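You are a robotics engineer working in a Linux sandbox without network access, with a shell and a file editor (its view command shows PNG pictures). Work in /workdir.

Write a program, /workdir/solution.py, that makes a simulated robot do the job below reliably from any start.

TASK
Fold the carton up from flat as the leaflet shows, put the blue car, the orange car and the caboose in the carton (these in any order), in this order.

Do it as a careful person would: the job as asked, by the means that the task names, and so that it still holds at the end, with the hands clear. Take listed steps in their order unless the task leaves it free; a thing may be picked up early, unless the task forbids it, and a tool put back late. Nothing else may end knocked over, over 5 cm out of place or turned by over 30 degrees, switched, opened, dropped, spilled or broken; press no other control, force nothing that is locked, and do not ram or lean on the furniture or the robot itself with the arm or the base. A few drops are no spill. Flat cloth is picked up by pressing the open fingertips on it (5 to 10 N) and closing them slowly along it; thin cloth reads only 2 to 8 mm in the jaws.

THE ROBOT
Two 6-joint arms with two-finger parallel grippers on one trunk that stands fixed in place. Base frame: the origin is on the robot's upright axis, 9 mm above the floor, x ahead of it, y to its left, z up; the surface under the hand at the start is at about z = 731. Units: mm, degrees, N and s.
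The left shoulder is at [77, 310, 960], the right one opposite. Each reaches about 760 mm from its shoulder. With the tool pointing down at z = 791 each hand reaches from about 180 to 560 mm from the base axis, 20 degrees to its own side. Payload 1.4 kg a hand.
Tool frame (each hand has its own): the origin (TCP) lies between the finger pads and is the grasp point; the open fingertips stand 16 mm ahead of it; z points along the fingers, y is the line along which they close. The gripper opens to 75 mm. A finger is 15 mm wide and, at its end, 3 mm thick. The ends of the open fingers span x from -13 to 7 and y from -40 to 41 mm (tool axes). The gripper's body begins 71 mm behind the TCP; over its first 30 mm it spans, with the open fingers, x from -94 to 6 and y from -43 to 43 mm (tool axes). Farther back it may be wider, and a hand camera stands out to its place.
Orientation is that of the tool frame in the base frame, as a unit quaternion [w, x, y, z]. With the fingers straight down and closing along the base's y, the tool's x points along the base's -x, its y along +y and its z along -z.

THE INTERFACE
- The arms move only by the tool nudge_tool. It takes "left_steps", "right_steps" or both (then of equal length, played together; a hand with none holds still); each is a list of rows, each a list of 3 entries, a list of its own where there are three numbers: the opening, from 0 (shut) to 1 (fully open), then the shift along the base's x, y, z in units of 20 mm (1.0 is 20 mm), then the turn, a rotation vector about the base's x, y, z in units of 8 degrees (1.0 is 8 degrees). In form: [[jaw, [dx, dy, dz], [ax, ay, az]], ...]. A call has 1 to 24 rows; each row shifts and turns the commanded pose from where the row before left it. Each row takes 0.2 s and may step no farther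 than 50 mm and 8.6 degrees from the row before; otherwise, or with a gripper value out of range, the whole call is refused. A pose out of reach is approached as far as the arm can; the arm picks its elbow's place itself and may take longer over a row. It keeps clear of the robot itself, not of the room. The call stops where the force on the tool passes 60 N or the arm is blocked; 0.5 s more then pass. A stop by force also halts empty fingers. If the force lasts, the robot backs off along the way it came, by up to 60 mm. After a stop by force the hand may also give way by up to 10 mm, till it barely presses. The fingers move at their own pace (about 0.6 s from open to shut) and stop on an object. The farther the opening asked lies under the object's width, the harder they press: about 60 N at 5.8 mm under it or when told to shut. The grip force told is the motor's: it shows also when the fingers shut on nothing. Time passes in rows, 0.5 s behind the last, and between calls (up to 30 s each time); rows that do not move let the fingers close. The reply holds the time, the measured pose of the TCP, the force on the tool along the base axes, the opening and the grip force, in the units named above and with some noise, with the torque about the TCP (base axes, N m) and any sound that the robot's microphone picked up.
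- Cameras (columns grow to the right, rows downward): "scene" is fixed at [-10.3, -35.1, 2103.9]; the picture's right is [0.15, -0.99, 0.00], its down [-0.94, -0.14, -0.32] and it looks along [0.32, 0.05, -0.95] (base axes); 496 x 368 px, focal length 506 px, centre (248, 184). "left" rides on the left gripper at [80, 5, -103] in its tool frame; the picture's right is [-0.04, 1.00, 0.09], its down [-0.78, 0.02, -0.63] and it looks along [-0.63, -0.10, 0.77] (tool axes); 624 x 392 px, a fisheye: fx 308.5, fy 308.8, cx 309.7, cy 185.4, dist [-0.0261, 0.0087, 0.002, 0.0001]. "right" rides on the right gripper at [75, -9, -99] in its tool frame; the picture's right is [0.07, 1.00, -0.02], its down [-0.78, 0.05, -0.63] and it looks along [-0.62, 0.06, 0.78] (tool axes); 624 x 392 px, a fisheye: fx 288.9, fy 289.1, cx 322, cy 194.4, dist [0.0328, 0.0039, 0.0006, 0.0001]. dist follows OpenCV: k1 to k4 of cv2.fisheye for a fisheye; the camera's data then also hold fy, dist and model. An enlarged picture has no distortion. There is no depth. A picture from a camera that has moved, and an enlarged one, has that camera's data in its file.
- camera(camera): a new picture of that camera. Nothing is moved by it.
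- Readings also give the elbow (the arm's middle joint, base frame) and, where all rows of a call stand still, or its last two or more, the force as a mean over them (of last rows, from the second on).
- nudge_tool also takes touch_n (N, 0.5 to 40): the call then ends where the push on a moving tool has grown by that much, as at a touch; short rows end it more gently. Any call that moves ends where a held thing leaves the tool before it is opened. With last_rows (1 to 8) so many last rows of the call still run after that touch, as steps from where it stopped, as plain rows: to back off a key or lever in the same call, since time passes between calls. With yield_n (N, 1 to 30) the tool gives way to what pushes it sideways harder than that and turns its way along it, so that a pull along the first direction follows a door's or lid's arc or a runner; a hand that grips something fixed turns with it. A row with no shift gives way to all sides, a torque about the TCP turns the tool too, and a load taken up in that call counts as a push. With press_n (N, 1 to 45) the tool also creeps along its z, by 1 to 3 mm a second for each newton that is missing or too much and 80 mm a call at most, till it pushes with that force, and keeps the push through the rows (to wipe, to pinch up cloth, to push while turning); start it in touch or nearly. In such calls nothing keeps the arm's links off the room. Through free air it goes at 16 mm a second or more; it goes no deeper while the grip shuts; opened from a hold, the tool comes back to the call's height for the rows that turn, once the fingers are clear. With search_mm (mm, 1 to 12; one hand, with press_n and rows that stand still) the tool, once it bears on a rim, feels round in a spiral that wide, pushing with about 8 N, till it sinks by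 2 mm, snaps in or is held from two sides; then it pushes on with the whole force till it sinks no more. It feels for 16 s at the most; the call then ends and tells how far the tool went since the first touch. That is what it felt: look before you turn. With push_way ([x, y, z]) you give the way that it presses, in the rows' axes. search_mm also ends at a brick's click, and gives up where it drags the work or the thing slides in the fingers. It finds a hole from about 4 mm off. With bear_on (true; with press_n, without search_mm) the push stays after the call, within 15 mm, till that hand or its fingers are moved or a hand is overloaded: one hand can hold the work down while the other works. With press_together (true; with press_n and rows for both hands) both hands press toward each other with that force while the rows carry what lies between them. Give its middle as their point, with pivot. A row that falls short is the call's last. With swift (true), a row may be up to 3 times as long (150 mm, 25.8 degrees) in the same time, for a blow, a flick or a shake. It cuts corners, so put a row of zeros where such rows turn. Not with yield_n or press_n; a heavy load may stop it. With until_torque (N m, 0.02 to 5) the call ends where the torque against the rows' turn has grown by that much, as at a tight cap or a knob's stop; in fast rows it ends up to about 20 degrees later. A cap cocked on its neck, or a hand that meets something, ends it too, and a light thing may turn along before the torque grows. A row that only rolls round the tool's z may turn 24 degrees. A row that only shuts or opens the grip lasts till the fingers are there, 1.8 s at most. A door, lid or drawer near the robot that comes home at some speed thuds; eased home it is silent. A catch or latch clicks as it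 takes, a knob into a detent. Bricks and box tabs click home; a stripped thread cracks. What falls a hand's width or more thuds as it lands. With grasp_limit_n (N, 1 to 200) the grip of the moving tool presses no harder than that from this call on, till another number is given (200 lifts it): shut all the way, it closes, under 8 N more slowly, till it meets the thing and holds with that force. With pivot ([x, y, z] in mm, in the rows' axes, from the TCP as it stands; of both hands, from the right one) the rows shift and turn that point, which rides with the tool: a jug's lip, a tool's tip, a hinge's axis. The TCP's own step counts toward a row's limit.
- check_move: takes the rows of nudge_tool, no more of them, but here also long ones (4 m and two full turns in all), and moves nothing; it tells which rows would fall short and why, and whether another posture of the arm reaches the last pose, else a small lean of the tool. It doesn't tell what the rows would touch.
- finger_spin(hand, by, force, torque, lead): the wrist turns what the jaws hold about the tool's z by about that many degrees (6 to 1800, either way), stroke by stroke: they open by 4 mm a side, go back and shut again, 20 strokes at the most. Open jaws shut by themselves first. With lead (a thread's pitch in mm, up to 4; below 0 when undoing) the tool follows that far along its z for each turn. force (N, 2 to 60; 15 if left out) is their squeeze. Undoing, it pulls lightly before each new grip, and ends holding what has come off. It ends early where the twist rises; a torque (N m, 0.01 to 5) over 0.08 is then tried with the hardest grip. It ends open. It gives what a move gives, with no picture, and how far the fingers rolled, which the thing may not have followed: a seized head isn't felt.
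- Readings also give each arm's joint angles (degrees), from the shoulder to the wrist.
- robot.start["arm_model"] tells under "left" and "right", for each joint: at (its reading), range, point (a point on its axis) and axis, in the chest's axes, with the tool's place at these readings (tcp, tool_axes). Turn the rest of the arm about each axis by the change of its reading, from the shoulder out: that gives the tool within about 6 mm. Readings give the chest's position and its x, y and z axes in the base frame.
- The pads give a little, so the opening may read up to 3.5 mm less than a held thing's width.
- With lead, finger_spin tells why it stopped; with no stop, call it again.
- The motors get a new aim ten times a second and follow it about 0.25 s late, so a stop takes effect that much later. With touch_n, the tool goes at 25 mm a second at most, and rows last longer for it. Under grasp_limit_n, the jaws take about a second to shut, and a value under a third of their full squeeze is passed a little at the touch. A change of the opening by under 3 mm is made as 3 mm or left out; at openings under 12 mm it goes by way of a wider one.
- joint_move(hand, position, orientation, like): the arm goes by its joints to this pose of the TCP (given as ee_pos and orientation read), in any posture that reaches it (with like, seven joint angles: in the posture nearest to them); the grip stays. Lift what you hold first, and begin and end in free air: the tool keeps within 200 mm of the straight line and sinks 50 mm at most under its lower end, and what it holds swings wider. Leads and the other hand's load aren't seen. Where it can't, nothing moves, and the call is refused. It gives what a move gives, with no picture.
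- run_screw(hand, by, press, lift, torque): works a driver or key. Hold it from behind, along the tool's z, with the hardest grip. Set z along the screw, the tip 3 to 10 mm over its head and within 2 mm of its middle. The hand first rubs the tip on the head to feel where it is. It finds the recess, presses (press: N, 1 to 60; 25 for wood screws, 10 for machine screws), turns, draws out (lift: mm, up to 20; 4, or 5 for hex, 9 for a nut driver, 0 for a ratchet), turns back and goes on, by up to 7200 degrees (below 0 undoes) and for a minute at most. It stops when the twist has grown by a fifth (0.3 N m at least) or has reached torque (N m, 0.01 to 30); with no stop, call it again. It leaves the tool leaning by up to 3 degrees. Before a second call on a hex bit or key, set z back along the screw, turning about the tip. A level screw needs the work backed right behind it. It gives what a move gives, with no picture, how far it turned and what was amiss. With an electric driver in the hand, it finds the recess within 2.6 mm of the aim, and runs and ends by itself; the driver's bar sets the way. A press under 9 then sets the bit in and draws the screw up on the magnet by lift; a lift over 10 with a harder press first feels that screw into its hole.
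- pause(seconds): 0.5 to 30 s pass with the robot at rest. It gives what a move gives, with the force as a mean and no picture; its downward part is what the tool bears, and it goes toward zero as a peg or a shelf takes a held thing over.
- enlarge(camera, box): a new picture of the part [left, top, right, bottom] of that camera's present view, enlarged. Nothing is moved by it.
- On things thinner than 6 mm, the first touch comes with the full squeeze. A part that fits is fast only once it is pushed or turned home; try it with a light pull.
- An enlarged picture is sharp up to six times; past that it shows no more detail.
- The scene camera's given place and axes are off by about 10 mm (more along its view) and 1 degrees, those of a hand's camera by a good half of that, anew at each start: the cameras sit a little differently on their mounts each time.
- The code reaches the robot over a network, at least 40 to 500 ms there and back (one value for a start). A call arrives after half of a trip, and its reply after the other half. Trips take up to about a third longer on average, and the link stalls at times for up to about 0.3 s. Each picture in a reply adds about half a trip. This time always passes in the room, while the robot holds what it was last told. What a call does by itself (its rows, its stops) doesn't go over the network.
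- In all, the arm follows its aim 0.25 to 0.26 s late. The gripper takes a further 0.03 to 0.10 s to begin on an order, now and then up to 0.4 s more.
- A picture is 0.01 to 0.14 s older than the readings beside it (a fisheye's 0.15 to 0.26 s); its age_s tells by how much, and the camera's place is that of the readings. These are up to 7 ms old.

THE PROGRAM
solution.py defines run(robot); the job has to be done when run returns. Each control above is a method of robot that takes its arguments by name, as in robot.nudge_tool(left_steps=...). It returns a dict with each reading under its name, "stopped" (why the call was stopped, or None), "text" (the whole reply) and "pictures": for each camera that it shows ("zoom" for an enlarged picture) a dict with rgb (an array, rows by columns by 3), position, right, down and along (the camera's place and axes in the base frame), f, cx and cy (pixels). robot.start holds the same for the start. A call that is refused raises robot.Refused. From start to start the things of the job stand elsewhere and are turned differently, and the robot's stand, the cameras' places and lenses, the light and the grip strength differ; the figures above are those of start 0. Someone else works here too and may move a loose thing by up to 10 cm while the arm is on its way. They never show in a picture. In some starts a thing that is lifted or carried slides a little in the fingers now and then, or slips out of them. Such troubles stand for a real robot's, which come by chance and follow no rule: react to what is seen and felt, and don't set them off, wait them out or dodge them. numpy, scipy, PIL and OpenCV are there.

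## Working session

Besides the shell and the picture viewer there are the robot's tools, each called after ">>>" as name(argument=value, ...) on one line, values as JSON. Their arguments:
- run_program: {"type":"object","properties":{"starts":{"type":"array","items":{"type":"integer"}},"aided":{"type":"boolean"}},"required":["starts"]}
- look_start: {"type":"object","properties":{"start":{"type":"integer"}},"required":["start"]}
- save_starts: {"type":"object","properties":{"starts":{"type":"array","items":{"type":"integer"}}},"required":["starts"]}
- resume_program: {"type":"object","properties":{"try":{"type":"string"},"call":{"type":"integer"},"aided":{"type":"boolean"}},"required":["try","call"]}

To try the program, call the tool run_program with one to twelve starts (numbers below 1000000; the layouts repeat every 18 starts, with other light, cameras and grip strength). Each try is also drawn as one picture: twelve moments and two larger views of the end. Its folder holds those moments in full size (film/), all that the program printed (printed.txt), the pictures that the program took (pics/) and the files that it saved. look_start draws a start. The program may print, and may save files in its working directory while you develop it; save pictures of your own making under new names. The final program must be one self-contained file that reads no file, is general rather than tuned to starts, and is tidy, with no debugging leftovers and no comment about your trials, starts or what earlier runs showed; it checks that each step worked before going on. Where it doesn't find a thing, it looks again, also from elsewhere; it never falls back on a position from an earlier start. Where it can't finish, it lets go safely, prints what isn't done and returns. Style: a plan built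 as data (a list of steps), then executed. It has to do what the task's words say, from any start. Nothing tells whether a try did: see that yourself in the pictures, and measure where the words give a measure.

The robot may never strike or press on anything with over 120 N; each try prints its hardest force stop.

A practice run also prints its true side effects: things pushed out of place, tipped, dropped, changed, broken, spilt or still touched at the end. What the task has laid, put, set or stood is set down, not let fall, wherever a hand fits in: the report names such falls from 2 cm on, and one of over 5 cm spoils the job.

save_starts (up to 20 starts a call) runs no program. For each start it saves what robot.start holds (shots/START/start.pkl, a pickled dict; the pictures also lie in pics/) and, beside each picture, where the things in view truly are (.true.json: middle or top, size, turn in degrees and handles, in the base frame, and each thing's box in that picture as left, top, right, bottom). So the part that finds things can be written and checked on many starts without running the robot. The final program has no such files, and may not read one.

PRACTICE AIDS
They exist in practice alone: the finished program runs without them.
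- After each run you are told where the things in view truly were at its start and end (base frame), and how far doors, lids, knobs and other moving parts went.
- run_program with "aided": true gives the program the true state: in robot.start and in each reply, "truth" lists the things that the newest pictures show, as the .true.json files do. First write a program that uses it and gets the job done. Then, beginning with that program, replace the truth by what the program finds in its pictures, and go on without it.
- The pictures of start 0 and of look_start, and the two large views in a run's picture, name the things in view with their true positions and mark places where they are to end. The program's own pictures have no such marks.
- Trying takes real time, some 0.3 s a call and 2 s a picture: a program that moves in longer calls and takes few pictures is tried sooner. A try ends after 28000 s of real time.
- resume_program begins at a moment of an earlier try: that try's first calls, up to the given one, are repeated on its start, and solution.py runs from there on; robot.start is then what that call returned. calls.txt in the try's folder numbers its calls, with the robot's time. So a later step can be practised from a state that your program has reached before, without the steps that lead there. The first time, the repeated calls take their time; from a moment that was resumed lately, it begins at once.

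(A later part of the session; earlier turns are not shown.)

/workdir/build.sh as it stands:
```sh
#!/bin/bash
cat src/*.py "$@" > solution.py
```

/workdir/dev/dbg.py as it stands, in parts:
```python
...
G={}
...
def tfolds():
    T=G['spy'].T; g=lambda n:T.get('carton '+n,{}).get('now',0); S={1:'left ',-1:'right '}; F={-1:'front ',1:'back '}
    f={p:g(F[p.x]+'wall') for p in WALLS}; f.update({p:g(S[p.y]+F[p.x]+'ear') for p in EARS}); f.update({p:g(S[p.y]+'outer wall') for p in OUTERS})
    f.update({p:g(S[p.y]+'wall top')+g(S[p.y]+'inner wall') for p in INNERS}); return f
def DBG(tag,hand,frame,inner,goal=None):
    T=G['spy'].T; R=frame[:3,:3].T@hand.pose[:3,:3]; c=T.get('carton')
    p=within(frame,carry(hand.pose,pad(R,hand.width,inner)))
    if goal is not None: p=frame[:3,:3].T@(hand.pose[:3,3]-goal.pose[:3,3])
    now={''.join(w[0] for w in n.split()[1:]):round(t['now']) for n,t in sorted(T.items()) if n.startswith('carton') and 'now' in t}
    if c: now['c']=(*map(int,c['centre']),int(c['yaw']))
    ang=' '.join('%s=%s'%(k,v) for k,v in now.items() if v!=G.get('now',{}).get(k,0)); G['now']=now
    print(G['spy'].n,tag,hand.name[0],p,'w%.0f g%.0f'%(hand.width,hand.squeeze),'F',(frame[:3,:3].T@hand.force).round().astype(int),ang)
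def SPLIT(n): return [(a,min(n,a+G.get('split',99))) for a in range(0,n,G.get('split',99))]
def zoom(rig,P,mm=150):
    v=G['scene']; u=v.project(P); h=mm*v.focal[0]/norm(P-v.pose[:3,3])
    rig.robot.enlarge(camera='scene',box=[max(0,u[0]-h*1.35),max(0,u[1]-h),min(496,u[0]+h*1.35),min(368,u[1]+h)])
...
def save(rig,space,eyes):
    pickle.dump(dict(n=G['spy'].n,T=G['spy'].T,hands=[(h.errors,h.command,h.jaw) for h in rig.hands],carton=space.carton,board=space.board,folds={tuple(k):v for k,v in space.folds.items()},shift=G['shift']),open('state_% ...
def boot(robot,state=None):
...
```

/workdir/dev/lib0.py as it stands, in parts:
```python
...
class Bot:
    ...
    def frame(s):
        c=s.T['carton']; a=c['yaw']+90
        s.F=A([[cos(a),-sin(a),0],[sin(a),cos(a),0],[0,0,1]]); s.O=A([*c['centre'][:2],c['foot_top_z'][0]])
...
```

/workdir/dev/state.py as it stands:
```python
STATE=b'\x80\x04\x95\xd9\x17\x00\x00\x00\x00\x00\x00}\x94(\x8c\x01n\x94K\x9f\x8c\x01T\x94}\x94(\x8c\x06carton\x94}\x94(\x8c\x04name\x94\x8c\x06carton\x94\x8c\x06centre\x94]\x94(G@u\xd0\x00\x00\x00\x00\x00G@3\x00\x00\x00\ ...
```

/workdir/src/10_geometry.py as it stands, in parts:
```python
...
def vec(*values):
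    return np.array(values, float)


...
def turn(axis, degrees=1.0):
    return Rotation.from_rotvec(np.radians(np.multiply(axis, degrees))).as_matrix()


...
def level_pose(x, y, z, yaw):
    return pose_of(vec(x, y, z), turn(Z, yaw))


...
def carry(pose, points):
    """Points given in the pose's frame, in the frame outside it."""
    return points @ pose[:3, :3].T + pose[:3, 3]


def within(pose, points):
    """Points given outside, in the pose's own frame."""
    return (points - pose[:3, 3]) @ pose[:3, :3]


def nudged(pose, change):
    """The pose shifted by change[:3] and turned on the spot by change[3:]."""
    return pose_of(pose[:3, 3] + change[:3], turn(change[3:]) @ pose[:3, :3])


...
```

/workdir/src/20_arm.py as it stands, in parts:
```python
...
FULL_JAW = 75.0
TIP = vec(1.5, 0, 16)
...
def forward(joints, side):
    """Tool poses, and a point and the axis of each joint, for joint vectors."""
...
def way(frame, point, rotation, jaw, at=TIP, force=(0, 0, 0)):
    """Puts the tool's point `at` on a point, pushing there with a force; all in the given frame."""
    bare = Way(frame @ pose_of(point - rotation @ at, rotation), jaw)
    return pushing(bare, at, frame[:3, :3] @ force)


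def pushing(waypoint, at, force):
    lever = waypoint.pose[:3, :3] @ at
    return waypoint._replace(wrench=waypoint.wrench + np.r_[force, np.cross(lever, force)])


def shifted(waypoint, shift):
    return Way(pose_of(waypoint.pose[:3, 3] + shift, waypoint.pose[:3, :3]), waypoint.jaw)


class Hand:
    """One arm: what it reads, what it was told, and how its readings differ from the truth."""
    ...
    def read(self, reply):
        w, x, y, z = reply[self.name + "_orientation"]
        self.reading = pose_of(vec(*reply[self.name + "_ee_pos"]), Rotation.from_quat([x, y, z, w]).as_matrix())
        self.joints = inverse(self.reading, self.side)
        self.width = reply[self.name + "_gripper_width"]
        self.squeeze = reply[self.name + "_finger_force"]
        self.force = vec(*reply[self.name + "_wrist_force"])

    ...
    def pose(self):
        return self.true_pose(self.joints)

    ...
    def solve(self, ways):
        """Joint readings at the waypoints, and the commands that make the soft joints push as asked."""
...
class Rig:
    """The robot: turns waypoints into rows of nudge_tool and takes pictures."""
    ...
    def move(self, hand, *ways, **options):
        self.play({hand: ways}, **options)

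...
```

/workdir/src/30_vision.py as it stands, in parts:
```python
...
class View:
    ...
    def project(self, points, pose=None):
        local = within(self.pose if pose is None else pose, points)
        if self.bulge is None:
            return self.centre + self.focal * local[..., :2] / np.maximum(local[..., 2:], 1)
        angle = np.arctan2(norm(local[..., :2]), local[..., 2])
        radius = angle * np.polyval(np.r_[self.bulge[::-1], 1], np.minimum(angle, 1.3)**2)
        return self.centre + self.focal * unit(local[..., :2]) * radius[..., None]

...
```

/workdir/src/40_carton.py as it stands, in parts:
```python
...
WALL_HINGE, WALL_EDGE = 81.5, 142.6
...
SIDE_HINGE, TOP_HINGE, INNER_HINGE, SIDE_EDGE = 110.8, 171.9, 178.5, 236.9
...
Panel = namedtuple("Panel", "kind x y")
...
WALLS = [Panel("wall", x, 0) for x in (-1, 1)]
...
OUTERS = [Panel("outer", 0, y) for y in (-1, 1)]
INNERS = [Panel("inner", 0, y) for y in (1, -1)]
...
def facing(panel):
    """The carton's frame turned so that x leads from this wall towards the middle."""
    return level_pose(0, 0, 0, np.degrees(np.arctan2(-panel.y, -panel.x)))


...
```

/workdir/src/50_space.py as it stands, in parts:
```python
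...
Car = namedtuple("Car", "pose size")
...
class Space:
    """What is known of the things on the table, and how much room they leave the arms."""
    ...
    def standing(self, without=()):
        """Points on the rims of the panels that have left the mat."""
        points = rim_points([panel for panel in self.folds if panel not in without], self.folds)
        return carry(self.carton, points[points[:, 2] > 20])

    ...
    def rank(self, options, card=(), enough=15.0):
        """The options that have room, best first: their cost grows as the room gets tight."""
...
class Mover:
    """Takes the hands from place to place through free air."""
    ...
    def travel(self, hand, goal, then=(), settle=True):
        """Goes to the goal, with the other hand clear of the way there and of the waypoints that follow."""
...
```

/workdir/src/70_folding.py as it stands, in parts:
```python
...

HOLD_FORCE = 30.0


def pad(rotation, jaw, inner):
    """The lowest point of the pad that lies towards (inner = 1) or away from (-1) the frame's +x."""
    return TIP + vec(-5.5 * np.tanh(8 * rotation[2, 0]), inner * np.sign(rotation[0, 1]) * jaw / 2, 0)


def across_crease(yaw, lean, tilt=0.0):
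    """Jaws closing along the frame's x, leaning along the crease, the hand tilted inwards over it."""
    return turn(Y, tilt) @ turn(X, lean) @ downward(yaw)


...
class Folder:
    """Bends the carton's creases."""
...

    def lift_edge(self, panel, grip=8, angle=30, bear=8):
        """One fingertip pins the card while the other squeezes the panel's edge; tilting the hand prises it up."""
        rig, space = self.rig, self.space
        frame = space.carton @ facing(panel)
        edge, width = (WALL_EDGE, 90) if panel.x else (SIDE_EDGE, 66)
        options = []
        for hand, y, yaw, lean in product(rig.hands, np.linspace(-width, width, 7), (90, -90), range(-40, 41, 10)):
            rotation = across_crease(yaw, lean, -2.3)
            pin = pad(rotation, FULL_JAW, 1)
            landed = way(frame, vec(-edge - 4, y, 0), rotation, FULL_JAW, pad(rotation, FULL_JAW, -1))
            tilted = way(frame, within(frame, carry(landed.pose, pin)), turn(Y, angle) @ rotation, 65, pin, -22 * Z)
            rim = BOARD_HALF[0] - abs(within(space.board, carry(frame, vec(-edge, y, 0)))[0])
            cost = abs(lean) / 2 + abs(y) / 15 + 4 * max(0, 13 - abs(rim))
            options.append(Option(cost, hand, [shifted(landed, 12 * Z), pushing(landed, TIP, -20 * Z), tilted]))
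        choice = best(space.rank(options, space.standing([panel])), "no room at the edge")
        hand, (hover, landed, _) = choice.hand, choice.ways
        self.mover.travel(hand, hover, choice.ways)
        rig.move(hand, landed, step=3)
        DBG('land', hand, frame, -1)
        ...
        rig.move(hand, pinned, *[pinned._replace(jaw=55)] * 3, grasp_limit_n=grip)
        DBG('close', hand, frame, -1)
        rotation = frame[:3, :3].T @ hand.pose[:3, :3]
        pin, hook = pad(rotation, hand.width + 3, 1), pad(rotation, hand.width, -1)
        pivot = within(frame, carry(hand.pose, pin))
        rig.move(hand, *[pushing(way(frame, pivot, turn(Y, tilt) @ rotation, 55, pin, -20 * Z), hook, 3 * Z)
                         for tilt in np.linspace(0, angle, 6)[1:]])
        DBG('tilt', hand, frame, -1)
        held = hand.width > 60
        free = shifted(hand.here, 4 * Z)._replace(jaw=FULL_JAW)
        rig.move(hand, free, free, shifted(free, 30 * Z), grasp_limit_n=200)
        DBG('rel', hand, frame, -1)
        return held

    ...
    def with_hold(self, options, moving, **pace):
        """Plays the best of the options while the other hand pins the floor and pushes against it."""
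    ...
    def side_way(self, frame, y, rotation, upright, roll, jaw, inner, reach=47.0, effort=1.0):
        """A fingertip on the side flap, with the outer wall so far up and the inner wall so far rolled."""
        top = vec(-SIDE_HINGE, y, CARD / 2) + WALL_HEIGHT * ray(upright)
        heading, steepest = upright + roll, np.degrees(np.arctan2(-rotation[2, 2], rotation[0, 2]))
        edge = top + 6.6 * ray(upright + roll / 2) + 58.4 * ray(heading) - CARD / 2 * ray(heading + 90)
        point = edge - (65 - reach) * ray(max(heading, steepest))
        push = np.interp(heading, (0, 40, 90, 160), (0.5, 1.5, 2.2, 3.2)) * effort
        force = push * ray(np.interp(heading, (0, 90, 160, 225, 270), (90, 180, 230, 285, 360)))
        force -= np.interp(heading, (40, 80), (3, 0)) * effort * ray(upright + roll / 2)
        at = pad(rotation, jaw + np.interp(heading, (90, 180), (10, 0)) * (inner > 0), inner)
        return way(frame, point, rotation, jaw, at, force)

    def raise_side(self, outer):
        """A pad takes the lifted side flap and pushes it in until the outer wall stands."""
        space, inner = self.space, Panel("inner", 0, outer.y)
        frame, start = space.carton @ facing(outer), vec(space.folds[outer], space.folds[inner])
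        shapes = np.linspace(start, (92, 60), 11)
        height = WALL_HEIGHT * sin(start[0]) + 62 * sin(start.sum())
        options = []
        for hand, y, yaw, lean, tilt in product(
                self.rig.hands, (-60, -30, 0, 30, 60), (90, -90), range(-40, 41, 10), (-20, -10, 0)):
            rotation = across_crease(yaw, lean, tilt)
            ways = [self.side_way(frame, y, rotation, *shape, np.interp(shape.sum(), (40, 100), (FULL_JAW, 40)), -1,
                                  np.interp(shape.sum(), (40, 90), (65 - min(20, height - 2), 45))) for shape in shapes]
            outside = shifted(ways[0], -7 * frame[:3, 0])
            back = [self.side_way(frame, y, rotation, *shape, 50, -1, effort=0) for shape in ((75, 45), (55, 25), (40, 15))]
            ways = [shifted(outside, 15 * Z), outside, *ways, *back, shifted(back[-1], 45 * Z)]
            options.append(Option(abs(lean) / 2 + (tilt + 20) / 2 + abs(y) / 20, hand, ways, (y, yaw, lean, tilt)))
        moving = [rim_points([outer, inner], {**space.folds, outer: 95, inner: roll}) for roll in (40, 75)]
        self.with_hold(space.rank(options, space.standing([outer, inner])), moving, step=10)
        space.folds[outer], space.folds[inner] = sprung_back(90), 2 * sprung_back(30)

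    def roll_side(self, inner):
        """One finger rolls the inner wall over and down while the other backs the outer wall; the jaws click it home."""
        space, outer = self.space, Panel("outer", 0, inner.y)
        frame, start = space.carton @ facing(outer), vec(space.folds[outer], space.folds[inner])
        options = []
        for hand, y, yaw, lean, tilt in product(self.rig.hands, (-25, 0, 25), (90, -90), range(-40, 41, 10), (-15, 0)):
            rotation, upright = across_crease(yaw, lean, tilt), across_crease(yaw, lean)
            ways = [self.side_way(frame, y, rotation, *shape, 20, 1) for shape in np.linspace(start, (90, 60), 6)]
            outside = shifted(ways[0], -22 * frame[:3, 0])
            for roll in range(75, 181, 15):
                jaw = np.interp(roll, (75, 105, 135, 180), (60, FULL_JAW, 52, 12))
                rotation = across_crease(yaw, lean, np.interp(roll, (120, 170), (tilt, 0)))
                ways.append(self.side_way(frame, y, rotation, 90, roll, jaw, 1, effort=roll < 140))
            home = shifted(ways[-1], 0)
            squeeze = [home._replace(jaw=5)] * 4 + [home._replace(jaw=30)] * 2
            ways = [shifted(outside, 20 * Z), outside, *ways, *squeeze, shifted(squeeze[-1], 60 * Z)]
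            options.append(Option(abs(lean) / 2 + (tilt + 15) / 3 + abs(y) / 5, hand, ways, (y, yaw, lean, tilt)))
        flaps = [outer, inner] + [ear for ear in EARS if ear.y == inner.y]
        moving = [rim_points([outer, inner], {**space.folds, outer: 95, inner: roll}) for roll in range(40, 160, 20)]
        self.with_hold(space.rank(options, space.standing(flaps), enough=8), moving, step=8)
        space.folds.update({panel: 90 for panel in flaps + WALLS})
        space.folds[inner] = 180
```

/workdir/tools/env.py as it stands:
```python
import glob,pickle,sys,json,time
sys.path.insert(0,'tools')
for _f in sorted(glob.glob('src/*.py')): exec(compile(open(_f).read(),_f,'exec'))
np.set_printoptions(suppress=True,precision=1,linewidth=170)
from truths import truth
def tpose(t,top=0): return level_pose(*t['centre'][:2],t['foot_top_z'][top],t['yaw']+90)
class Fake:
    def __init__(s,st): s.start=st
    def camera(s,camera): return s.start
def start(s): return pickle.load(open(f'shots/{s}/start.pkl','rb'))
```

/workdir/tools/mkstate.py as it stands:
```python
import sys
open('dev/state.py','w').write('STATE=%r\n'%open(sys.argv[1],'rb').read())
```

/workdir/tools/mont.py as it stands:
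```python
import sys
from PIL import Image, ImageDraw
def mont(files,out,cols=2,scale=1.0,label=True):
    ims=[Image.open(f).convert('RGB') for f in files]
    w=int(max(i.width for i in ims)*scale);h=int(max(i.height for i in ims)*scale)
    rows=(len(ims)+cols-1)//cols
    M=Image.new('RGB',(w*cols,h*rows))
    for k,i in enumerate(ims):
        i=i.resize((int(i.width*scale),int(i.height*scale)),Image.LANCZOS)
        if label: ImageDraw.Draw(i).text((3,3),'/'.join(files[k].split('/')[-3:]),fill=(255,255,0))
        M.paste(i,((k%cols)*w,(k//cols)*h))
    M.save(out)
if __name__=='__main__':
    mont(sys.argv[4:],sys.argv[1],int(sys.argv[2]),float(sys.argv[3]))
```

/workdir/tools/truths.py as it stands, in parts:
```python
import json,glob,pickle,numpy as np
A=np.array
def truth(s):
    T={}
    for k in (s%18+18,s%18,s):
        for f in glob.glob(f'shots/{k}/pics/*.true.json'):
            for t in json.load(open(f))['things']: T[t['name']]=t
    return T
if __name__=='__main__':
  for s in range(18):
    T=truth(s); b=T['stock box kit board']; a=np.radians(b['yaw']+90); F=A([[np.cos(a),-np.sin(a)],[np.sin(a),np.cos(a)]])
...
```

View /workdir/tmp/m.png

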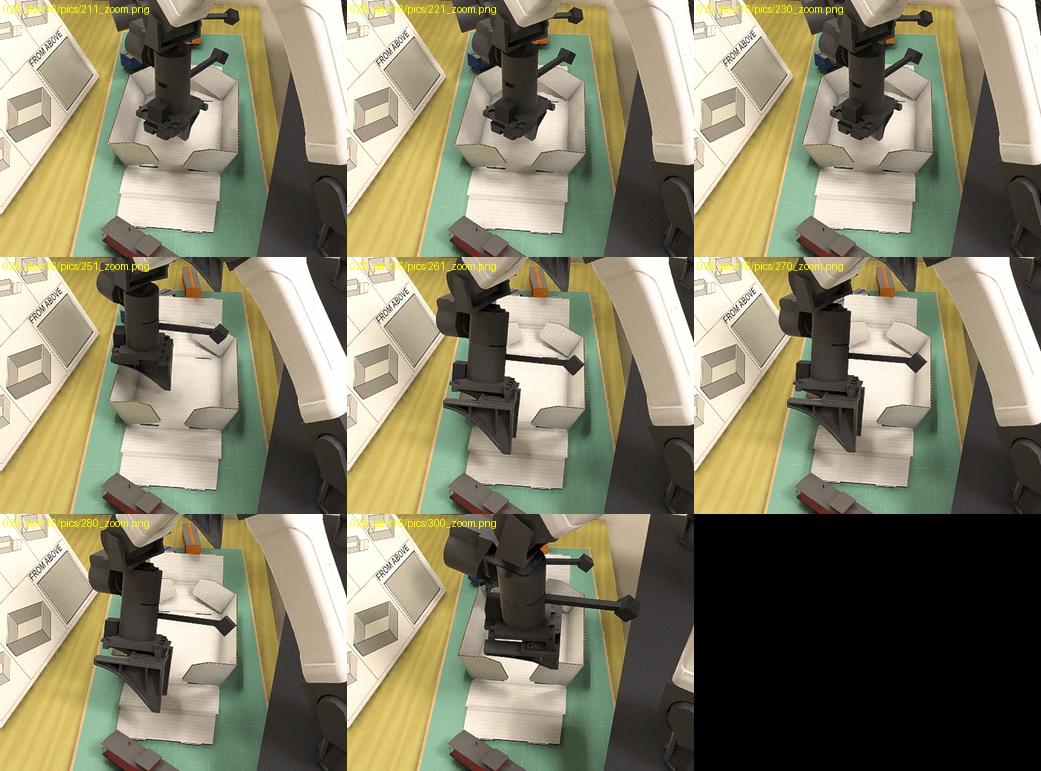

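```bash
cd /workdir && python3 tools/mkstate.py runs/028_start16/state_208.pkl
cat >> dev/dbg.py <<'E'
def hzoom(rig,eyes,hand,P,h=60):
    v=eyes.lenses[hand]; u=v.project(P,hand.pose@nudged(v.mount,hand.errors[Hand.MOUNT])); u=np.clip(u,h,v.size-h)
    rig.robot.enlarge(camera=hand.name,box=[u[0]-h,u[1]-h,u[0]+h,u[1]+h])
E
cat > dev/t3.py <<'E'
def run(robot):
    rig,space,mover,eyes,f=boot(robot,STATE)
    space.folds=tfolds(); panel=OUTERS[1]; frame=space.carton@facing(panel); hand=rig.left; edge=SIDE_EDGE
    for bear,lean,steps in((8,0,1),(16,0,1),(16,15,1),(16,0,0)):
        print('--',bear,lean)
        rotation=across_crease(90,lean,-2.3)
        landed=way(frame,vec(-edge-5,0,0),rotation,75,pad(rotation,75,-1))
        mover.travel(hand,shifted(landed,12*Z)); rig.move(hand,pushing(landed,TIP,-20*Z),step=3)
        DBG('land',hand,frame,-1)
        rotation = frame[:3, :3].T @ hand.pose[:3, :3]
        pinned = pushing(shifted(hand.here, 2 * frame[:3, 0]), pad(rotation, 75, 1), -20 * Z)
        pinned = pushing(pinned, pad(rotation, 75, -1), -bear * Z)
        rig.move(hand, pinned, *[pinned._replace(jaw=55)] * 3, grasp_limit_n=8)
        DBG('close', hand, frame, -1); DBG('pin', hand, frame, 1); hzoom(rig,eyes,hand,carry(frame,vec(-edge+10,0,5)),50)
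        rotation = frame[:3, :3].T @ hand.pose[:3, :3]
        pin, hook = pad(rotation, hand.width + 3, 1), pad(rotation, hand.width, -1)
        pivot = within(frame, carry(hand.pose, pin))
        W=[pushing(way(frame, pivot, turn(Y, tilt) @ rotation, 55, pin, -20 * Z), hook, 3 * Z) for tilt in (3,8,14,20)]
        if steps:
            for k,w in enumerate(W):
                rig.move(hand,w); DBG('tilt', hand, frame, -1)
                if k==1: hzoom(rig,eyes,hand,carry(frame,vec(-edge+10,0,5)),50)
        else: rig.move(hand,*W); DBG('tilt', hand, frame, -1)
        free = shifted(hand.here, 4 * Z)._replace(jaw=FULL_JAW)
        rig.move(hand, free, free, shifted(free, 30 * Z), grasp_limit_n=200)
E
./build.sh dev/dbg.py dev/state.py dev/t3.py
```

```text
(no output)
```

>>> resume_program(try="028_start16", call=208, aided=true)

```text
start 16: the program ran to its end; ended at 551 s after 51 calls; force stops 0; side effects: none; picture: runs/029_start16/film.png
truly, at the start (base frame, mm): carton middle [350.0, 21.0, 755.0], turned -81.0 degrees; blue car middle [484.0, -213.0, 778.0], turned 61.0 degrees; carton inside top [353.0, 22.0, 757.0], turned -81.0 degrees; orange car middle [420.0, -358.0, 776.0], turned 109.0 degrees; caboose middle [325.0, 318.0, 779.0], turned 157.0 degrees; carton right inner wall middle [384.0, -184.0, 755.0], turned to 0.0 degrees (shut 90.0, open 0.0); carton right wall top middle [378.0, -152.0, 755.0], turned to -0.0 degrees (shut 90.0, open 0.0); carton right outer wall middle [373.0, -118.0, 755.0], turned to 0.0 degrees (shut 90.0, open 0.0); stock box kit board middle [348.0, 19.0, 749.0], turned -76.0 degrees; carton left outer wall middle [326.0, 161.0, 755.0], turned to 0.0 degrees (shut 90.0, open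 0.0); carton right front ear middle [264.0, -139.0, 755.0], turned to 0.0 degrees (shut 90.0, open 0.0); carton front wall middle [239.0, 3.0, 755.0], turned to 0.0 degrees (shut 90.0, open 0.0); carton left wall top middle [321.0, 194.0, 755.0], turned to 0.0 degrees (shut 90.0, open 0.0); carton left front ear middle [217.0, 146.0, 755.0], turned to 0.0 degrees (shut 90.0, open 0.0); carton back wall middle [460.0, 40.0, 755.0], turned to 0.0 degrees (shut 90.0, open 0.0); carton left inner wall middle [315.0, 227.0, 755.0], turned to 0.0 degrees (shut 90.0, open 0.0)
truly, at the end (base frame, mm): carton middle [351.0, 23.0, 755.0], turned -79.0 degrees; blue car middle [484.0, -214.0, 778.0], turned 61.0 degrees; carton inside top [355.0, 23.0, 757.0], turned -79.0 degrees; orange car middle [420.0, -358.0, 776.0], turned 109.0 degrees; caboose middle [325.0, 318.0, 779.0], turned 157.0 degrees; carton left inner wall middle [311.0, 228.0, 756.0], turned to -0.3 degrees (shut 90.0, open 0.0); carton left wall top middle [318.0, 195.0, 756.0], turned to 0.5 degrees (shut 90.0, open 0.0); carton left outer wall middle [324.0, 162.0, 755.0], turned to -0.0 degrees (shut 90.0, open 0.0); carton left back ear middle [386.0, 151.0, 795.0], turned to 71.6 degrees (shut 90.0, open 0.0); carton right inner wall middle [385.0, -151.0, 822.0], turned to 6.7 degrees (shut 90.0, open 0.0); carton left front ear middle [266.0, 129.0, 797.0], turned to 69.5 degrees (shut 90.0, open 0.0); caboose first wheelset middle [370.0, 299.0, 759.0], turned to -3.3 degrees (shut 0.0, open 360.0); caboose second wheelset middle [352.0, 306.0, 759.0], turned to -3.6 degrees (shut 0.0, open 360.0); carton right front ear middle [312.0, -106.0, 797.0], turned to 72.4 degrees (shut 90.0, open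 0.0); carton right wall top middle [382.0, -138.0, 792.0], turned to 27.2 degrees (shut 90.0, open 0.0); carton right outer wall middle [377.0, -111.0, 772.0], turned to 32.9 degrees (shut 90.0, open 0.0)
truly, parts that move: carton right inner wall turns from 90 (shut) to 0 (open) degrees: 0 at the start, -0.4 to 18.3 on the way, 6.7 at the end; carton right wall top turns from 90 (shut) to 0 (open) degrees: -0 at the start, -0 to 53.9 on the way, 27.2 at the end; carton right outer wall turns from 90 (shut) to 0 (open) degrees: 0 at the start, -0.1 to 70 on the way, 32.9 at the end; carton left outer wall turns from 90 (shut) to 0 (open) degrees: 0 at the start, 0 to 0 on the way, -0 at the end; carton right front ear turns from 90 (shut) to 0 (open) degrees: 0 at the start, 0 to 86.9 on the way, 72.4 at the end; carton front wall turns from 90 (shut) to 0 (open) degrees: 0 at the start, 0 to 64.4 on the way, 64.4 at the end; carton left wall top turns from 90 (shut) to 0 (open) degrees: 0 at the start, 0 to 10.9 on the way, 0.5 at the end; carton left front ear turns from 90 (shut) to 0 (open) degrees: 0 at the start, 0 to 69.9 on the way, 69.5 at the end
-- 8 0
216 land l [-241.4    7.5   -3.3] w75 g0 F [ 1 -4 11] bw=62 fw=64 lbe=71 lfe=70 rbe=74 rfe=73 riw=7 row=34 rwt=27 c=(349, 21, 755, -79)
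217 close l [-239.4    7.5   -3.8] w71 g8 F [ 0  3 23] c=(349, 22, 755, -79)
217 pin l [-168.3    7.1   -1.8] w71 g8 F [ 0  3 23] 
219 tilt l [-239.1    7.6   -0.6] w71 g7 F [-2 -2 16] liw=1 lwt=2
220 tilt l [-238.     7.2    6.1] w71 g6 F [-2 -2 14] liw=4 lwt=4
222 tilt l [-236.1    7.4   13.7] w66 g8 F [-1  0 14] lbe=72 liw=8 lwt=8
223 tilt l [-225.3    5.9   16.7] w55 g0 F [ 0 -1 10] lbe=77 liw=0 lwt=0 row=33 c=(350, 21, 755, -79)
-- 16 0
229 land l [-241.7    6.3   -3.4] w75 g0 F [ 1 -1 10] lbe=72 rfe=72
230 close l [-241.3    6.4   -4.5] w70 g5 F [ 1  0 30] c=(350, 22, 755, -79)
230 pin l [-171.4    5.7   -2.3] w70 g5 F [ 1  0 30] 
232 tilt l [-239.1    6.5   -0.6] w67 g12 F [-1  2 15] liw=1 lwt=2
233 tilt l [-238.4    6.6    4.8] w67 g11 F [-1 -2 17] liw=4 lwt=4
235 tilt l [-236.2    6.5   12.2] w66 g9 F [-3 -1 18] liw=7 lwt=7
236 tilt l [-226.9    6.3   15.6] w54 g0 F [-1 -3 12] lbe=75 liw=0 lwt=0
-- 16 15
242 land l [-244.9   -8.6   -2.3] w75 g0 F [-1  1  6] lbe=72
243 close l [-239.    -9.3   -3.7] w68 g6 F [-2 -1 25] c=(350, 23, 755, -79)
243 pin l [-171.3   -9.5   -1.9] w68 g6 F [-2 -1 25] 
245 tilt l [-238.5   -9.     0.4] w67 g6 F [-3  0 16] liw=2 lwt=2
246 tilt l [-237.4   -9.3    6.9] w66 g13 F [-2 -1 16] liw=5 lwt=5
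248 tilt l [-235.6   -9.3   13.1] w65 g11 F [-3 -1 16] liw=8 lwt=8
249 tilt l [-232.3   -9.6   19.9] w65 g10 F [-3  0 17] lbe=74 liw=11 lwt=11
-- 16 0
255 land l [-240.4    6.7   -3.2] w75 g0 F [-1 -3 13] lbe=72 liw=0 lwt=0
256 close l [-240.6    6.    -5.3] w71 g11 F [ 0  0 29] 
256 pin l [-169.5    5.6   -3.2] w71 g11 F [ 0  0 29] 
258 tilt l [-223.7    5.5   15. ] w55 g0 F [ 1  0 16] lbe=78 c=(351, 23, 755, -79)
```

```bash
cd /workdir && python3 tools/mont.py tmp/m.png 4 0.45 runs/029_start16/pics/*zoom*.png
```

```text
(no output)
```

View /workdir/tmp/m.png

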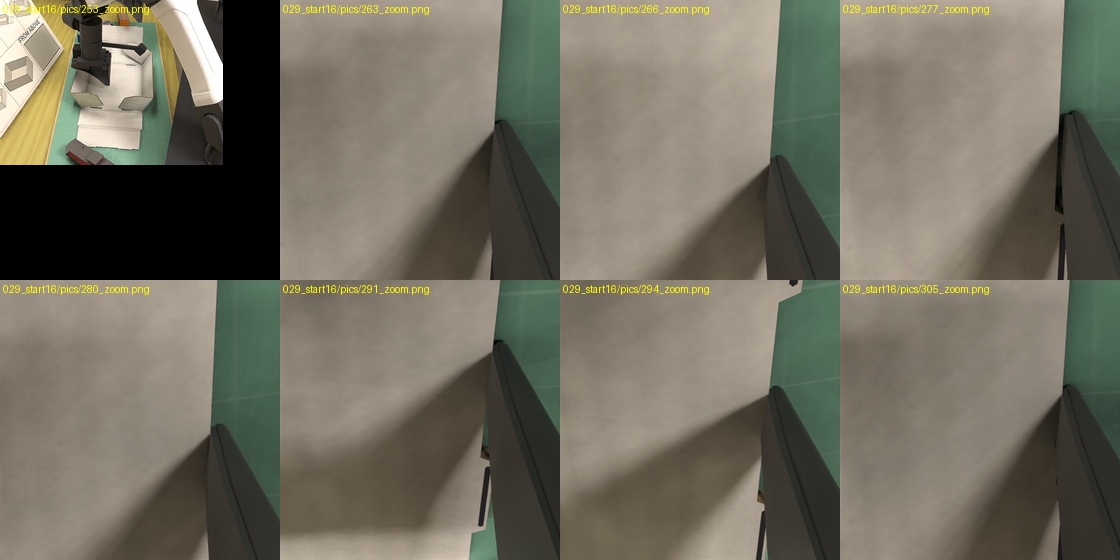

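```bash
cd /workdir
cat > tools/dry.py <<'E'
# planner without the simulator: hands go exactly where they are told
exec(open('tools/env.py').read())
def DBG(*a): pass
def SPLIT(n): return [(0,n)]
def _play(self,paths,*a,**k):
    for h,w in paths.items():
        h.joints=h.solve([w[-1]])[0][0]; h.reading=h.command=forward(h.joints,h.side)[0]; h.jaw=w[-1].jaw; h.width=max(h.jaw,68 if h.jaw==55 else 0)
Rig.play=_play
Rig.passable=lambda *a:True
def dry(s,state=None):
    rig=Rig(Fake(start(s))); T=truth(s); space=Space(tpose(T['carton']),tpose(T['stock box kit board'],1))
    for n in('blue car','orange car','caboose'):
        if n in T: space.cars[n]=Car(level_pose(*T[n]['centre'],T[n]['yaw']),vec(*T[n]['size']))
    if state:
        st=pickle.load(open(state,'rb')); space.folds={Panel(*k):v for k,v in st['folds'].items()}
    mover=Mover(rig,space)
    return rig,space,mover,Folder(rig,space,mover)
E
cat > tmp/a.py <<'E'
exec(open('tools/dry.py').read())
rig,space,mover,f=dry(16,'runs/028_start16/state_254.pkl')
for w in WALLS: space.folds[w]=64
print(space.folds)
f.roll_side(INNERS[1])
E
python3 tmp/a.py
```

```text
{Panel(kind='wall', x=-1, y=0): 64, Panel(kind='wall', x=1, y=0): 64, Panel(kind='ear', x=-1, y=1): 69.4, Panel(kind='ear', x=1, y=1): 73.0, Panel(kind='ear', x=-1, y=-1): 72.4, Panel(kind='ear', x=1, y=-1): 73.5, Panel(kind='outer', x=0, y=-1): 32.6, Panel(kind='outer', x=0, y=1): 45.400000000000006, Panel(kind='inner', x=0, y=1): 23.6, Panel(kind='inner', x=0, y=-1): 33.9}
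  work right (0, -90, 0, -15) 0 hold [-40.  25.   3.] 6
```

```bash
cd /workdir && python3 - <<'E'
p='src/70_folding.py'; s=open(p).read()
s=s.replace("grip=8, angle=30, bear=8","grip=7, angle=35, bear=10").replace("vec(-edge - 4, y, 0)","vec(-edge - 5, y, 0)").replace("65, pin, -22 * Z)","65, pin, -PIN_FORCE * Z)")
s=s.replace("pad(rotation, 75, 1), -20 * Z)","pad(rotation, 75, 1), -PIN_FORCE * Z)").replace("55, pin, -20 * Z)","55, pin, -PIN_FORCE * Z)").replace("HOLD_FORCE = 30.0","HOLD_FORCE = 30.0\nPIN_FORCE = 32.0")
s=s.replace("""            outside = shifted(ways[0], -7 * frame[:3, 0])
""","""            outside = pushing(shifted(ways[0], -7 * frame[:3, 0]), TIP, -7 * Z)
            ways[0] = pushing(ways[0], TIP, -4 * Z)
""")
s=s.replace("""        self.with_hold(space.rank(options, space.standing(flaps), enough=8), moving, step=8)
        space.folds.update""","""        self.with_hold(space.rank(options, space.standing(flaps), enough=8), moving, step=8, grasp_limit_n=25)
        space.folds.update""")
open(p,'w').write(s)
E
cat > dev/t3.py <<'E'
def run(robot):
    rig,space,mover,eyes,f=boot(robot,STATE); G['split']=6
    def done(): save(rig,space,eyes); space.folds=tfolds()
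    space.folds=tfolds()
    for o in OUTERS[1:]:
        for k in range(3):
            if f.lift_edge(o): break
        done(); f.raise_side(o); done()
    G['split']=3; G['hook']=lambda:zoom(rig,space.carton[:3,3]+vec(0,60,40),170)
    for i in INNERS:
        f.roll_side(i); done()
E
sed -i "s/^    print(G\['spy'\].n,tag/    if 'hook' in G and tag[0]=='w': G['hook']()\n&/" dev/dbg.py
./build.sh dev/dbg.py dev/state.py dev/t3.py
```

```text
(no output)
```

>>> resume_program(try="028_start16", call=208, aided=true)

```text
start 16: the program crashed; ended at 462 s after 3 calls; force stops 0; side effects: the hand isn't clear of stock box; picture: runs/030_start16/film.png
truly, at the start (base frame, mm): carton middle [350.0, 21.0, 755.0], turned -81.0 degrees; blue car middle [484.0, -213.0, 778.0], turned 61.0 degrees; carton inside top [353.0, 22.0, 757.0], turned -81.0 degrees; orange car middle [420.0, -358.0, 776.0], turned 109.0 degrees; caboose middle [325.0, 318.0, 779.0], turned 157.0 degrees; carton right inner wall middle [384.0, -184.0, 755.0], turned to 0.0 degrees (shut 90.0, open 0.0); carton right wall top middle [378.0, -152.0, 755.0], turned to -0.0 degrees (shut 90.0, open 0.0); carton right outer wall middle [373.0, -118.0, 755.0], turned to 0.0 degrees (shut 90.0, open 0.0); stock box kit board middle [348.0, 19.0, 749.0], turned -76.0 degrees; carton left outer wall middle [326.0, 161.0, 755.0], turned to 0.0 degrees (shut 90.0, open 0.0); carton right front ear middle [264.0, -139.0, 755.0], turned to 0.0 degrees (shut 90.0, open 0.0); carton front wall middle [239.0, 3.0, 755.0], turned to 0.0 degrees (shut 90.0, open 0.0); carton left wall top middle [321.0, 194.0, 755.0], turned to 0.0 degrees (shut 90.0, open 0.0); carton left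 front ear middle [217.0, 146.0, 755.0], turned to 0.0 degrees (shut 90.0, open 0.0); carton back wall middle [460.0, 40.0, 755.0], turned to 0.0 degrees (shut 90.0, open 0.0); carton left inner wall middle [315.0, 227.0, 755.0], turned to 0.0 degrees (shut 90.0, open 0.0)
truly, at the end (base frame, mm): carton middle [349.0, 21.0, 755.0], turned -79.0 degrees; blue car middle [484.0, -213.0, 778.0], turned 61.0 degrees; carton inside top [353.0, 22.0, 757.0], turned -79.0 degrees; orange car middle [420.0, -358.0, 776.0], turned 109.0 degrees; caboose middle [325.0, 318.0, 779.0], turned 157.0 degrees; stock box kit board middle [348.0, 19.0, 749.0], turned -76.0 degrees; carton back wall middle [443.0, 39.0, 783.0], turned to 61.9 degrees (shut 90.0, open 0.0); carton right inner wall middle [382.0, -152.0, 823.0], turned to 6.8 degrees (shut 90.0, open 0.0); carton left back ear middle [389.0, 150.0, 798.0], turned to 71.1 degrees (shut 90.0, open 0.0); carton right front ear middle [310.0, -107.0, 797.0], turned to 72.7 degrees (shut 90.0, open 0.0); carton front wall middle [256.0, 3.0, 783.0], turned to 64.4 degrees (shut 90.0, open 0.0); carton left outer wall middle [322.0, 160.0, 756.0], turned to 0.0 degrees (shut 90.0, open 0.0); carton right wall top middle [380.0, -139.0, 793.0], turned to 27.4 degrees (shut 90.0, open 0.0); carton left front ear middle [264.0, 127.0, 797.0], turned to 69.6 degrees (shut 90.0, open 0.0); carton right outer wall middle [375.0, -113.0, 773.0], turned to 33.8 degrees (shut 90.0, open 0.0); carton right back ear middle [434.0, -83.0, 798.0], turned to 73.9 degrees (shut 90.0, open 0.0)
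truly, parts that move: carton right inner wall turns from 90 (shut) to 0 (open) degrees: 0 at the start, 0 to 6.8 on the way, 6.8 at the end; carton right wall top turns from 90 (shut) to 0 (open) degrees: -0 at the start, -0 to 27.4 on the way, 27.4 at the end; carton right outer wall turns from 90 (shut) to 0 (open) degrees: 0 at the start, 0 to 33.8 on the way, 33.8 at the end; carton left outer wall turns from 90 (shut) to 0 (open) degrees: 0 at the start, 0 to 0 on the way, 0 at the end; carton right front ear turns from 90 (shut) to 0 (open) degrees: 0 at the start, 0 to 72.7 on the way, 72.7 at the end; carton front wall turns from 90 (shut) to 0 (open) degrees: 0 at the start, 0 to 64.4 on the way, 64.4 at the end; carton left wall top turns from 90 (shut) to 0 (open) degrees: 0 at the start, 0 to 0 on the way, 0 at the end; carton left front ear turns from 90 (shut) to 0 (open) degrees: 0 at the start, 0 to 69.6 on the way, 69.6 at the end
Traceback (most recent call last):
  File "solution.py", line 1097, in run
    if f.lift_edge(o): break
       ~~~~~~~~~~~^^^
  File "solution.py", line 866, in lift_edge
    choice = best(space.rank(options, space.standing([panel])), "no room at the edge")
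  File "solution.py", line 649, in best
    raise Trouble(complaint)
<run_path>.Trouble: no room at the edge
```

```bash
cd /workdir && python3 tools/mont.py tmp/m.png 4 0.6 $(ls runs/030_start16/pics/*zoom*.png | sed -n 2,9p)
```

```text
Traceback (most recent call last):
  File "/workdir/tools/mont.py", line 14, in <module>
    mont(sys.argv[4:],sys.argv[1],int(sys.argv[2]),float(sys.argv[3]))
    ~~~~^^^^^^^^^^^^^^^^^^^^^^^^^^^^^^^^^^^^^^^^^^^^^^^^^^^^^^^^^^^^^^
  File "/workdir/tools/mont.py", line 5, in mont
    w=int(max(i.width for i in ims)*scale);h=int(max(i.height for i in ims)*scale)
          ~~~^^^^^^^^^^^^^^^^^^^^^^
ValueError: max() iterable argument is empty
```

View /workdir/tmp/m.png

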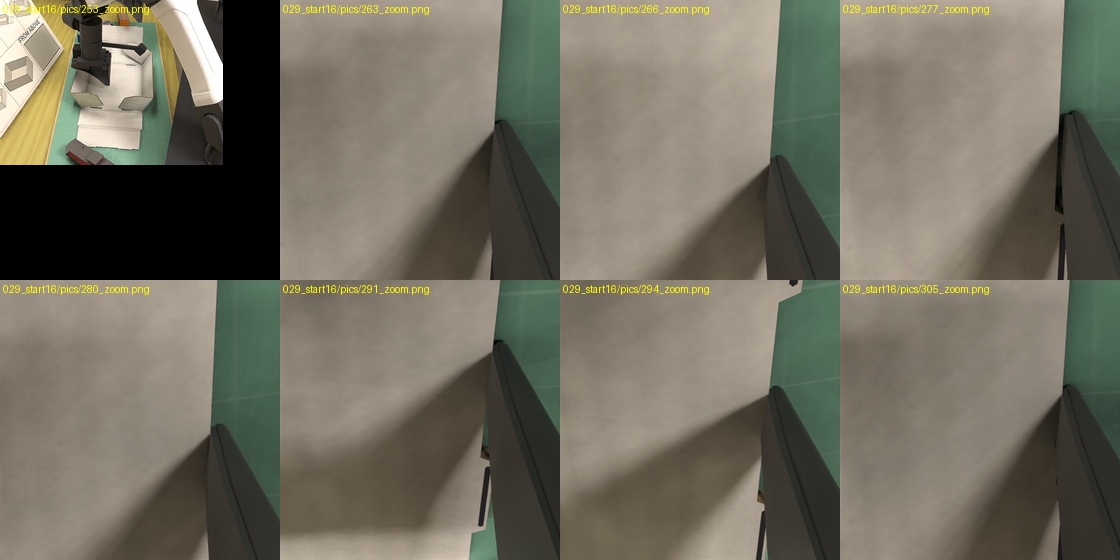

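```bash
cd /workdir && python3 - <<'E'
p='src/70_folding.py'; s=open(p).read()
s=s.replace("angle=35","angle=30")
s=s.replace("np.interp(heading, (40, 80), (3, 0))","np.interp(heading, (0, 25, 80), (7, 5, 0))")
s=s.replace("(65 - min(20, height - 2), 45)","(65 - min(20, height), 45)")
open(p,'w').write(s)
E
cat > dev/t3.py <<'E'
def run(robot):
    rig,space,mover,eyes,f=boot(robot,STATE); G['split']=3
    def done(): save(rig,space,eyes); space.folds=tfolds()
    space.folds=tfolds()
    f.raise_side(OUTERS[1]); done()
    G['split']=3; G['hook']=lambda:zoom(rig,space.carton[:3,3]+vec(0,60,40),170)
    for i in INNERS:
        f.roll_side(i); done()
E
./build.sh dev/dbg.py dev/state.py dev/t3.py
```

```text
(no output)
```

>>> resume_program(try="028_start16", call=208, aided=true)

```text
start 16: the program crashed; ended at 500 s after 21 calls; force stops 0; side effects: the hand isn't clear of stock box; picture: runs/031_start16/film.png
truly, at the start (base frame, mm): carton middle [350.0, 21.0, 755.0], turned -81.0 degrees; blue car middle [484.0, -213.0, 778.0], turned 61.0 degrees; carton inside top [353.0, 22.0, 757.0], turned -81.0 degrees; orange car middle [420.0, -358.0, 776.0], turned 109.0 degrees; caboose middle [325.0, 318.0, 779.0], turned 157.0 degrees; carton right inner wall middle [384.0, -184.0, 755.0], turned to 0.0 degrees (shut 90.0, open 0.0); carton right wall top middle [378.0, -152.0, 755.0], turned to -0.0 degrees (shut 90.0, open 0.0); carton right outer wall middle [373.0, -118.0, 755.0], turned to 0.0 degrees (shut 90.0, open 0.0); stock box kit board middle [348.0, 19.0, 749.0], turned -76.0 degrees; carton left outer wall middle [326.0, 161.0, 755.0], turned to 0.0 degrees (shut 90.0, open 0.0); carton right front ear middle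 [264.0, -139.0, 755.0], turned to 0.0 degrees (shut 90.0, open 0.0); carton front wall middle [239.0, 3.0, 755.0], turned to 0.0 degrees (shut 90.0, open 0.0); carton left wall top middle [321.0, 194.0, 755.0], turned to 0.0 degrees (shut 90.0, open 0.0); carton left front ear middle [217.0, 146.0, 755.0], turned to 0.0 degrees (shut 90.0, open 0.0); carton back wall middle [460.0, 40.0, 755.0], turned to 0.0 degrees (shut 90.0, open 0.0); carton left inner wall middle [315.0, 227.0, 755.0], turned to 0.0 degrees (shut 90.0, open 0.0)
truly, at the end (base frame, mm): carton middle [349.0, 21.0, 755.0], turned -79.0 degrees; blue car middle [484.0, -213.0, 778.0], turned 61.0 degrees; carton inside top [353.0, 22.0, 757.0], turned -79.0 degrees; orange car middle [420.0, -358.0, 776.0], turned 109.0 degrees; caboose middle [325.0, 318.0, 779.0], turned 157.0 degrees; stock box kit board middle [348.0, 18.0, 749.0], turned -76.0 degrees; carton right front ear middle [310.0, -107.0, 797.0], turned to 72.7 degrees (shut 90.0, open 0.0); carton right outer wall middle [375.0, -113.0, 773.0], turned to 33.8 degrees (shut 90.0, open 0.0); carton right back ear middle [434.0, -83.0, 798.0], turned to 73.9 degrees (shut 90.0, open 0.0); carton front wall middle [256.0, 3.0, 783.0], turned to 64.4 degrees (shut 90.0, open 0.0); carton right wall top middle [380.0, -139.0, 793.0], turned to 27.4 degrees (shut 90.0, open 0.0); carton left front ear middle [264.0, 127.0, 797.0], turned to 69.6 degrees (shut 90.0, open 0.0); carton back wall middle [443.0, 39.0, 783.0], turned to 61.9 degrees (shut 90.0, open 0.0); carton right inner wall middle [382.0, -152.0, 823.0], turned to 6.7 degrees (shut 90.0, open 0.0); carton left wall top middle [315.0, 193.0, 756.0], turned to -0.1 degrees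 (shut 90.0, open 0.0); carton left outer wall middle [322.0, 160.0, 756.0], turned to 0.1 degrees (shut 90.0, open 0.0)
truly, parts that move: carton right inner wall turns from 90 (shut) to 0 (open) degrees: 0 at the start, 0 to 6.8 on the way, 6.7 at the end; carton right wall top turns from 90 (shut) to 0 (open) degrees: -0 at the start, -0 to 27.4 on the way, 27.4 at the end; carton right outer wall turns from 90 (shut) to 0 (open) degrees: 0 at the start, 0 to 33.8 on the way, 33.8 at the end; carton left outer wall turns from 90 (shut) to 0 (open) degrees: 0 at the start, 0 to 0.1 on the way, 0.1 at the end; carton right front ear turns from 90 (shut) to 0 (open) degrees: 0 at the start, 0 to 72.7 on the way, 72.7 at the end; carton front wall turns from 90 (shut) to 0 (open) degrees: 0 at the start, 0 to 64.4 on the way, 64.4 at the end; carton left wall top turns from 90 (shut) to 0 (open) degrees: 0 at the start, -0.1 to 0 on the way, -0.1 at the end; carton left front ear turns from 90 (shut) to 0 (open) degrees: 0 at the start, 0 to 69.6 on the way, 69.6 at the end
  work left (-60, 90, 0, -20) 10 hold [-15. -50.   3.] 5
222 hold r [-14.4 -55.2  -0.9] w0 g28 F [-1  0 25] bw=62 fw=64 lbe=71 lfe=70 rbe=74 rfe=73 riw=7 row=34 rwt=27 c=(349, 21, 755, -79)
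223 w3 l [-0.5 -0.1 -0.7] w75 g1 F [-4  9  2] 
224 w6 l [ -0.8 -10.1   2.3] w72 g0 F [ 0  1 -3] 
225 w9 l [-5.  -6.8  3.2] w45 g0 F [-3  3 -1] 
226 w12 l [-5.1 -4.5  2.3] w40 g0 F [-3  4  0] 
227 w15 l [-1.5 -3.5 -0.9] w50 g0 F [ 4 -3 -1] 
228 w17 l [-1.6  0.4 -2.2] w50 g0 F [ 0 -1 -3] 
Traceback (most recent call last):
  File "solution.py", line 1098, in run
    f.roll_side(i); done()
    ~~~~~~~~~~~^^^
  File "solution.py", line 1033, in roll_side
    self.with_hold(space.rank(options, space.standing(flaps), enough=8), moving, step=8, grasp_limit_n=25)
    ~~~~~~~~~~~~~~^^^^^^^^^^^^^^^^^^^^^^^^^^^^^^^^^^^^^^^^^^^^^^^^^^^^^^^^^^^^^^^^^^^^^^^^^^^^^^^^^^^^^^^^
  File "solution.py", line 912, in with_hold
    work, hold = best(pairs, "no room for both hands").choice
                 ~~~~^^^^^^^^^^^^^^^^^^^^^^^^^^^^^^^^^
  File "solution.py", line 649, in best
    raise Trouble(complaint)
<run_path>.Trouble: no room for both hands
```

```bash
cd /workdir; python3 - <<'E'
p='src/70_folding.py'; s=open(p).read()
s=s.replace("np.interp(heading, (0, 25, 80), (7, 5, 0))","np.interp(heading, (40, 80), (3, 0))")
s=s.replace("edge, width = (WALL_EDGE, 90) if panel.x else (SIDE_EDGE, 66)","edge, width, span = (WALL_EDGE, 90, 68) if panel.x else (SIDE_EDGE, 12, 56)\n        wide, shut = span + 7, span - 15")
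s=s.replace("pin = pad(rotation, FULL_JAW, 1)","pin = pad(rotation, wide, 1)").replace("vec(-edge - 5, y, 0), rotation, FULL_JAW, pad(rotation, FULL_JAW, -1))","vec(-edge - 7, y, 0), rotation, wide, pad(rotation, wide, -1))")
s=s.replace("@ rotation, 65, pin,","@ rotation, span, pin,").replace("2 * frame[:3, 0]), pad(rotation, 75, 1)","3.5 * frame[:3, 0]), pad(rotation, wide, 1)").replace("pad(rotation, 75, -1)","pad(rotation, wide, -1)")
s=s.replace("_replace(jaw=55)","_replace(jaw=shut)").replace("rotation, 55, pin","rotation, shut, pin").replace("hand.width > 60","hand.width > shut + 4").replace("4 * Z)._replace(jaw=FULL_JAW)","4 * Z)._replace(jaw=wide)")
open(p,'w').write(s)
E
sed -i 's/    f.raise_side(OUTERS\[1\]); done()/    f.lift_edge(OUTERS[1]); done(); G["split"]=6; f.raise_side(OUTERS[1]); done()/' dev/t3.py
./build.sh dev/dbg.py dev/state.py dev/t3.py
```

```text
(no output)
```

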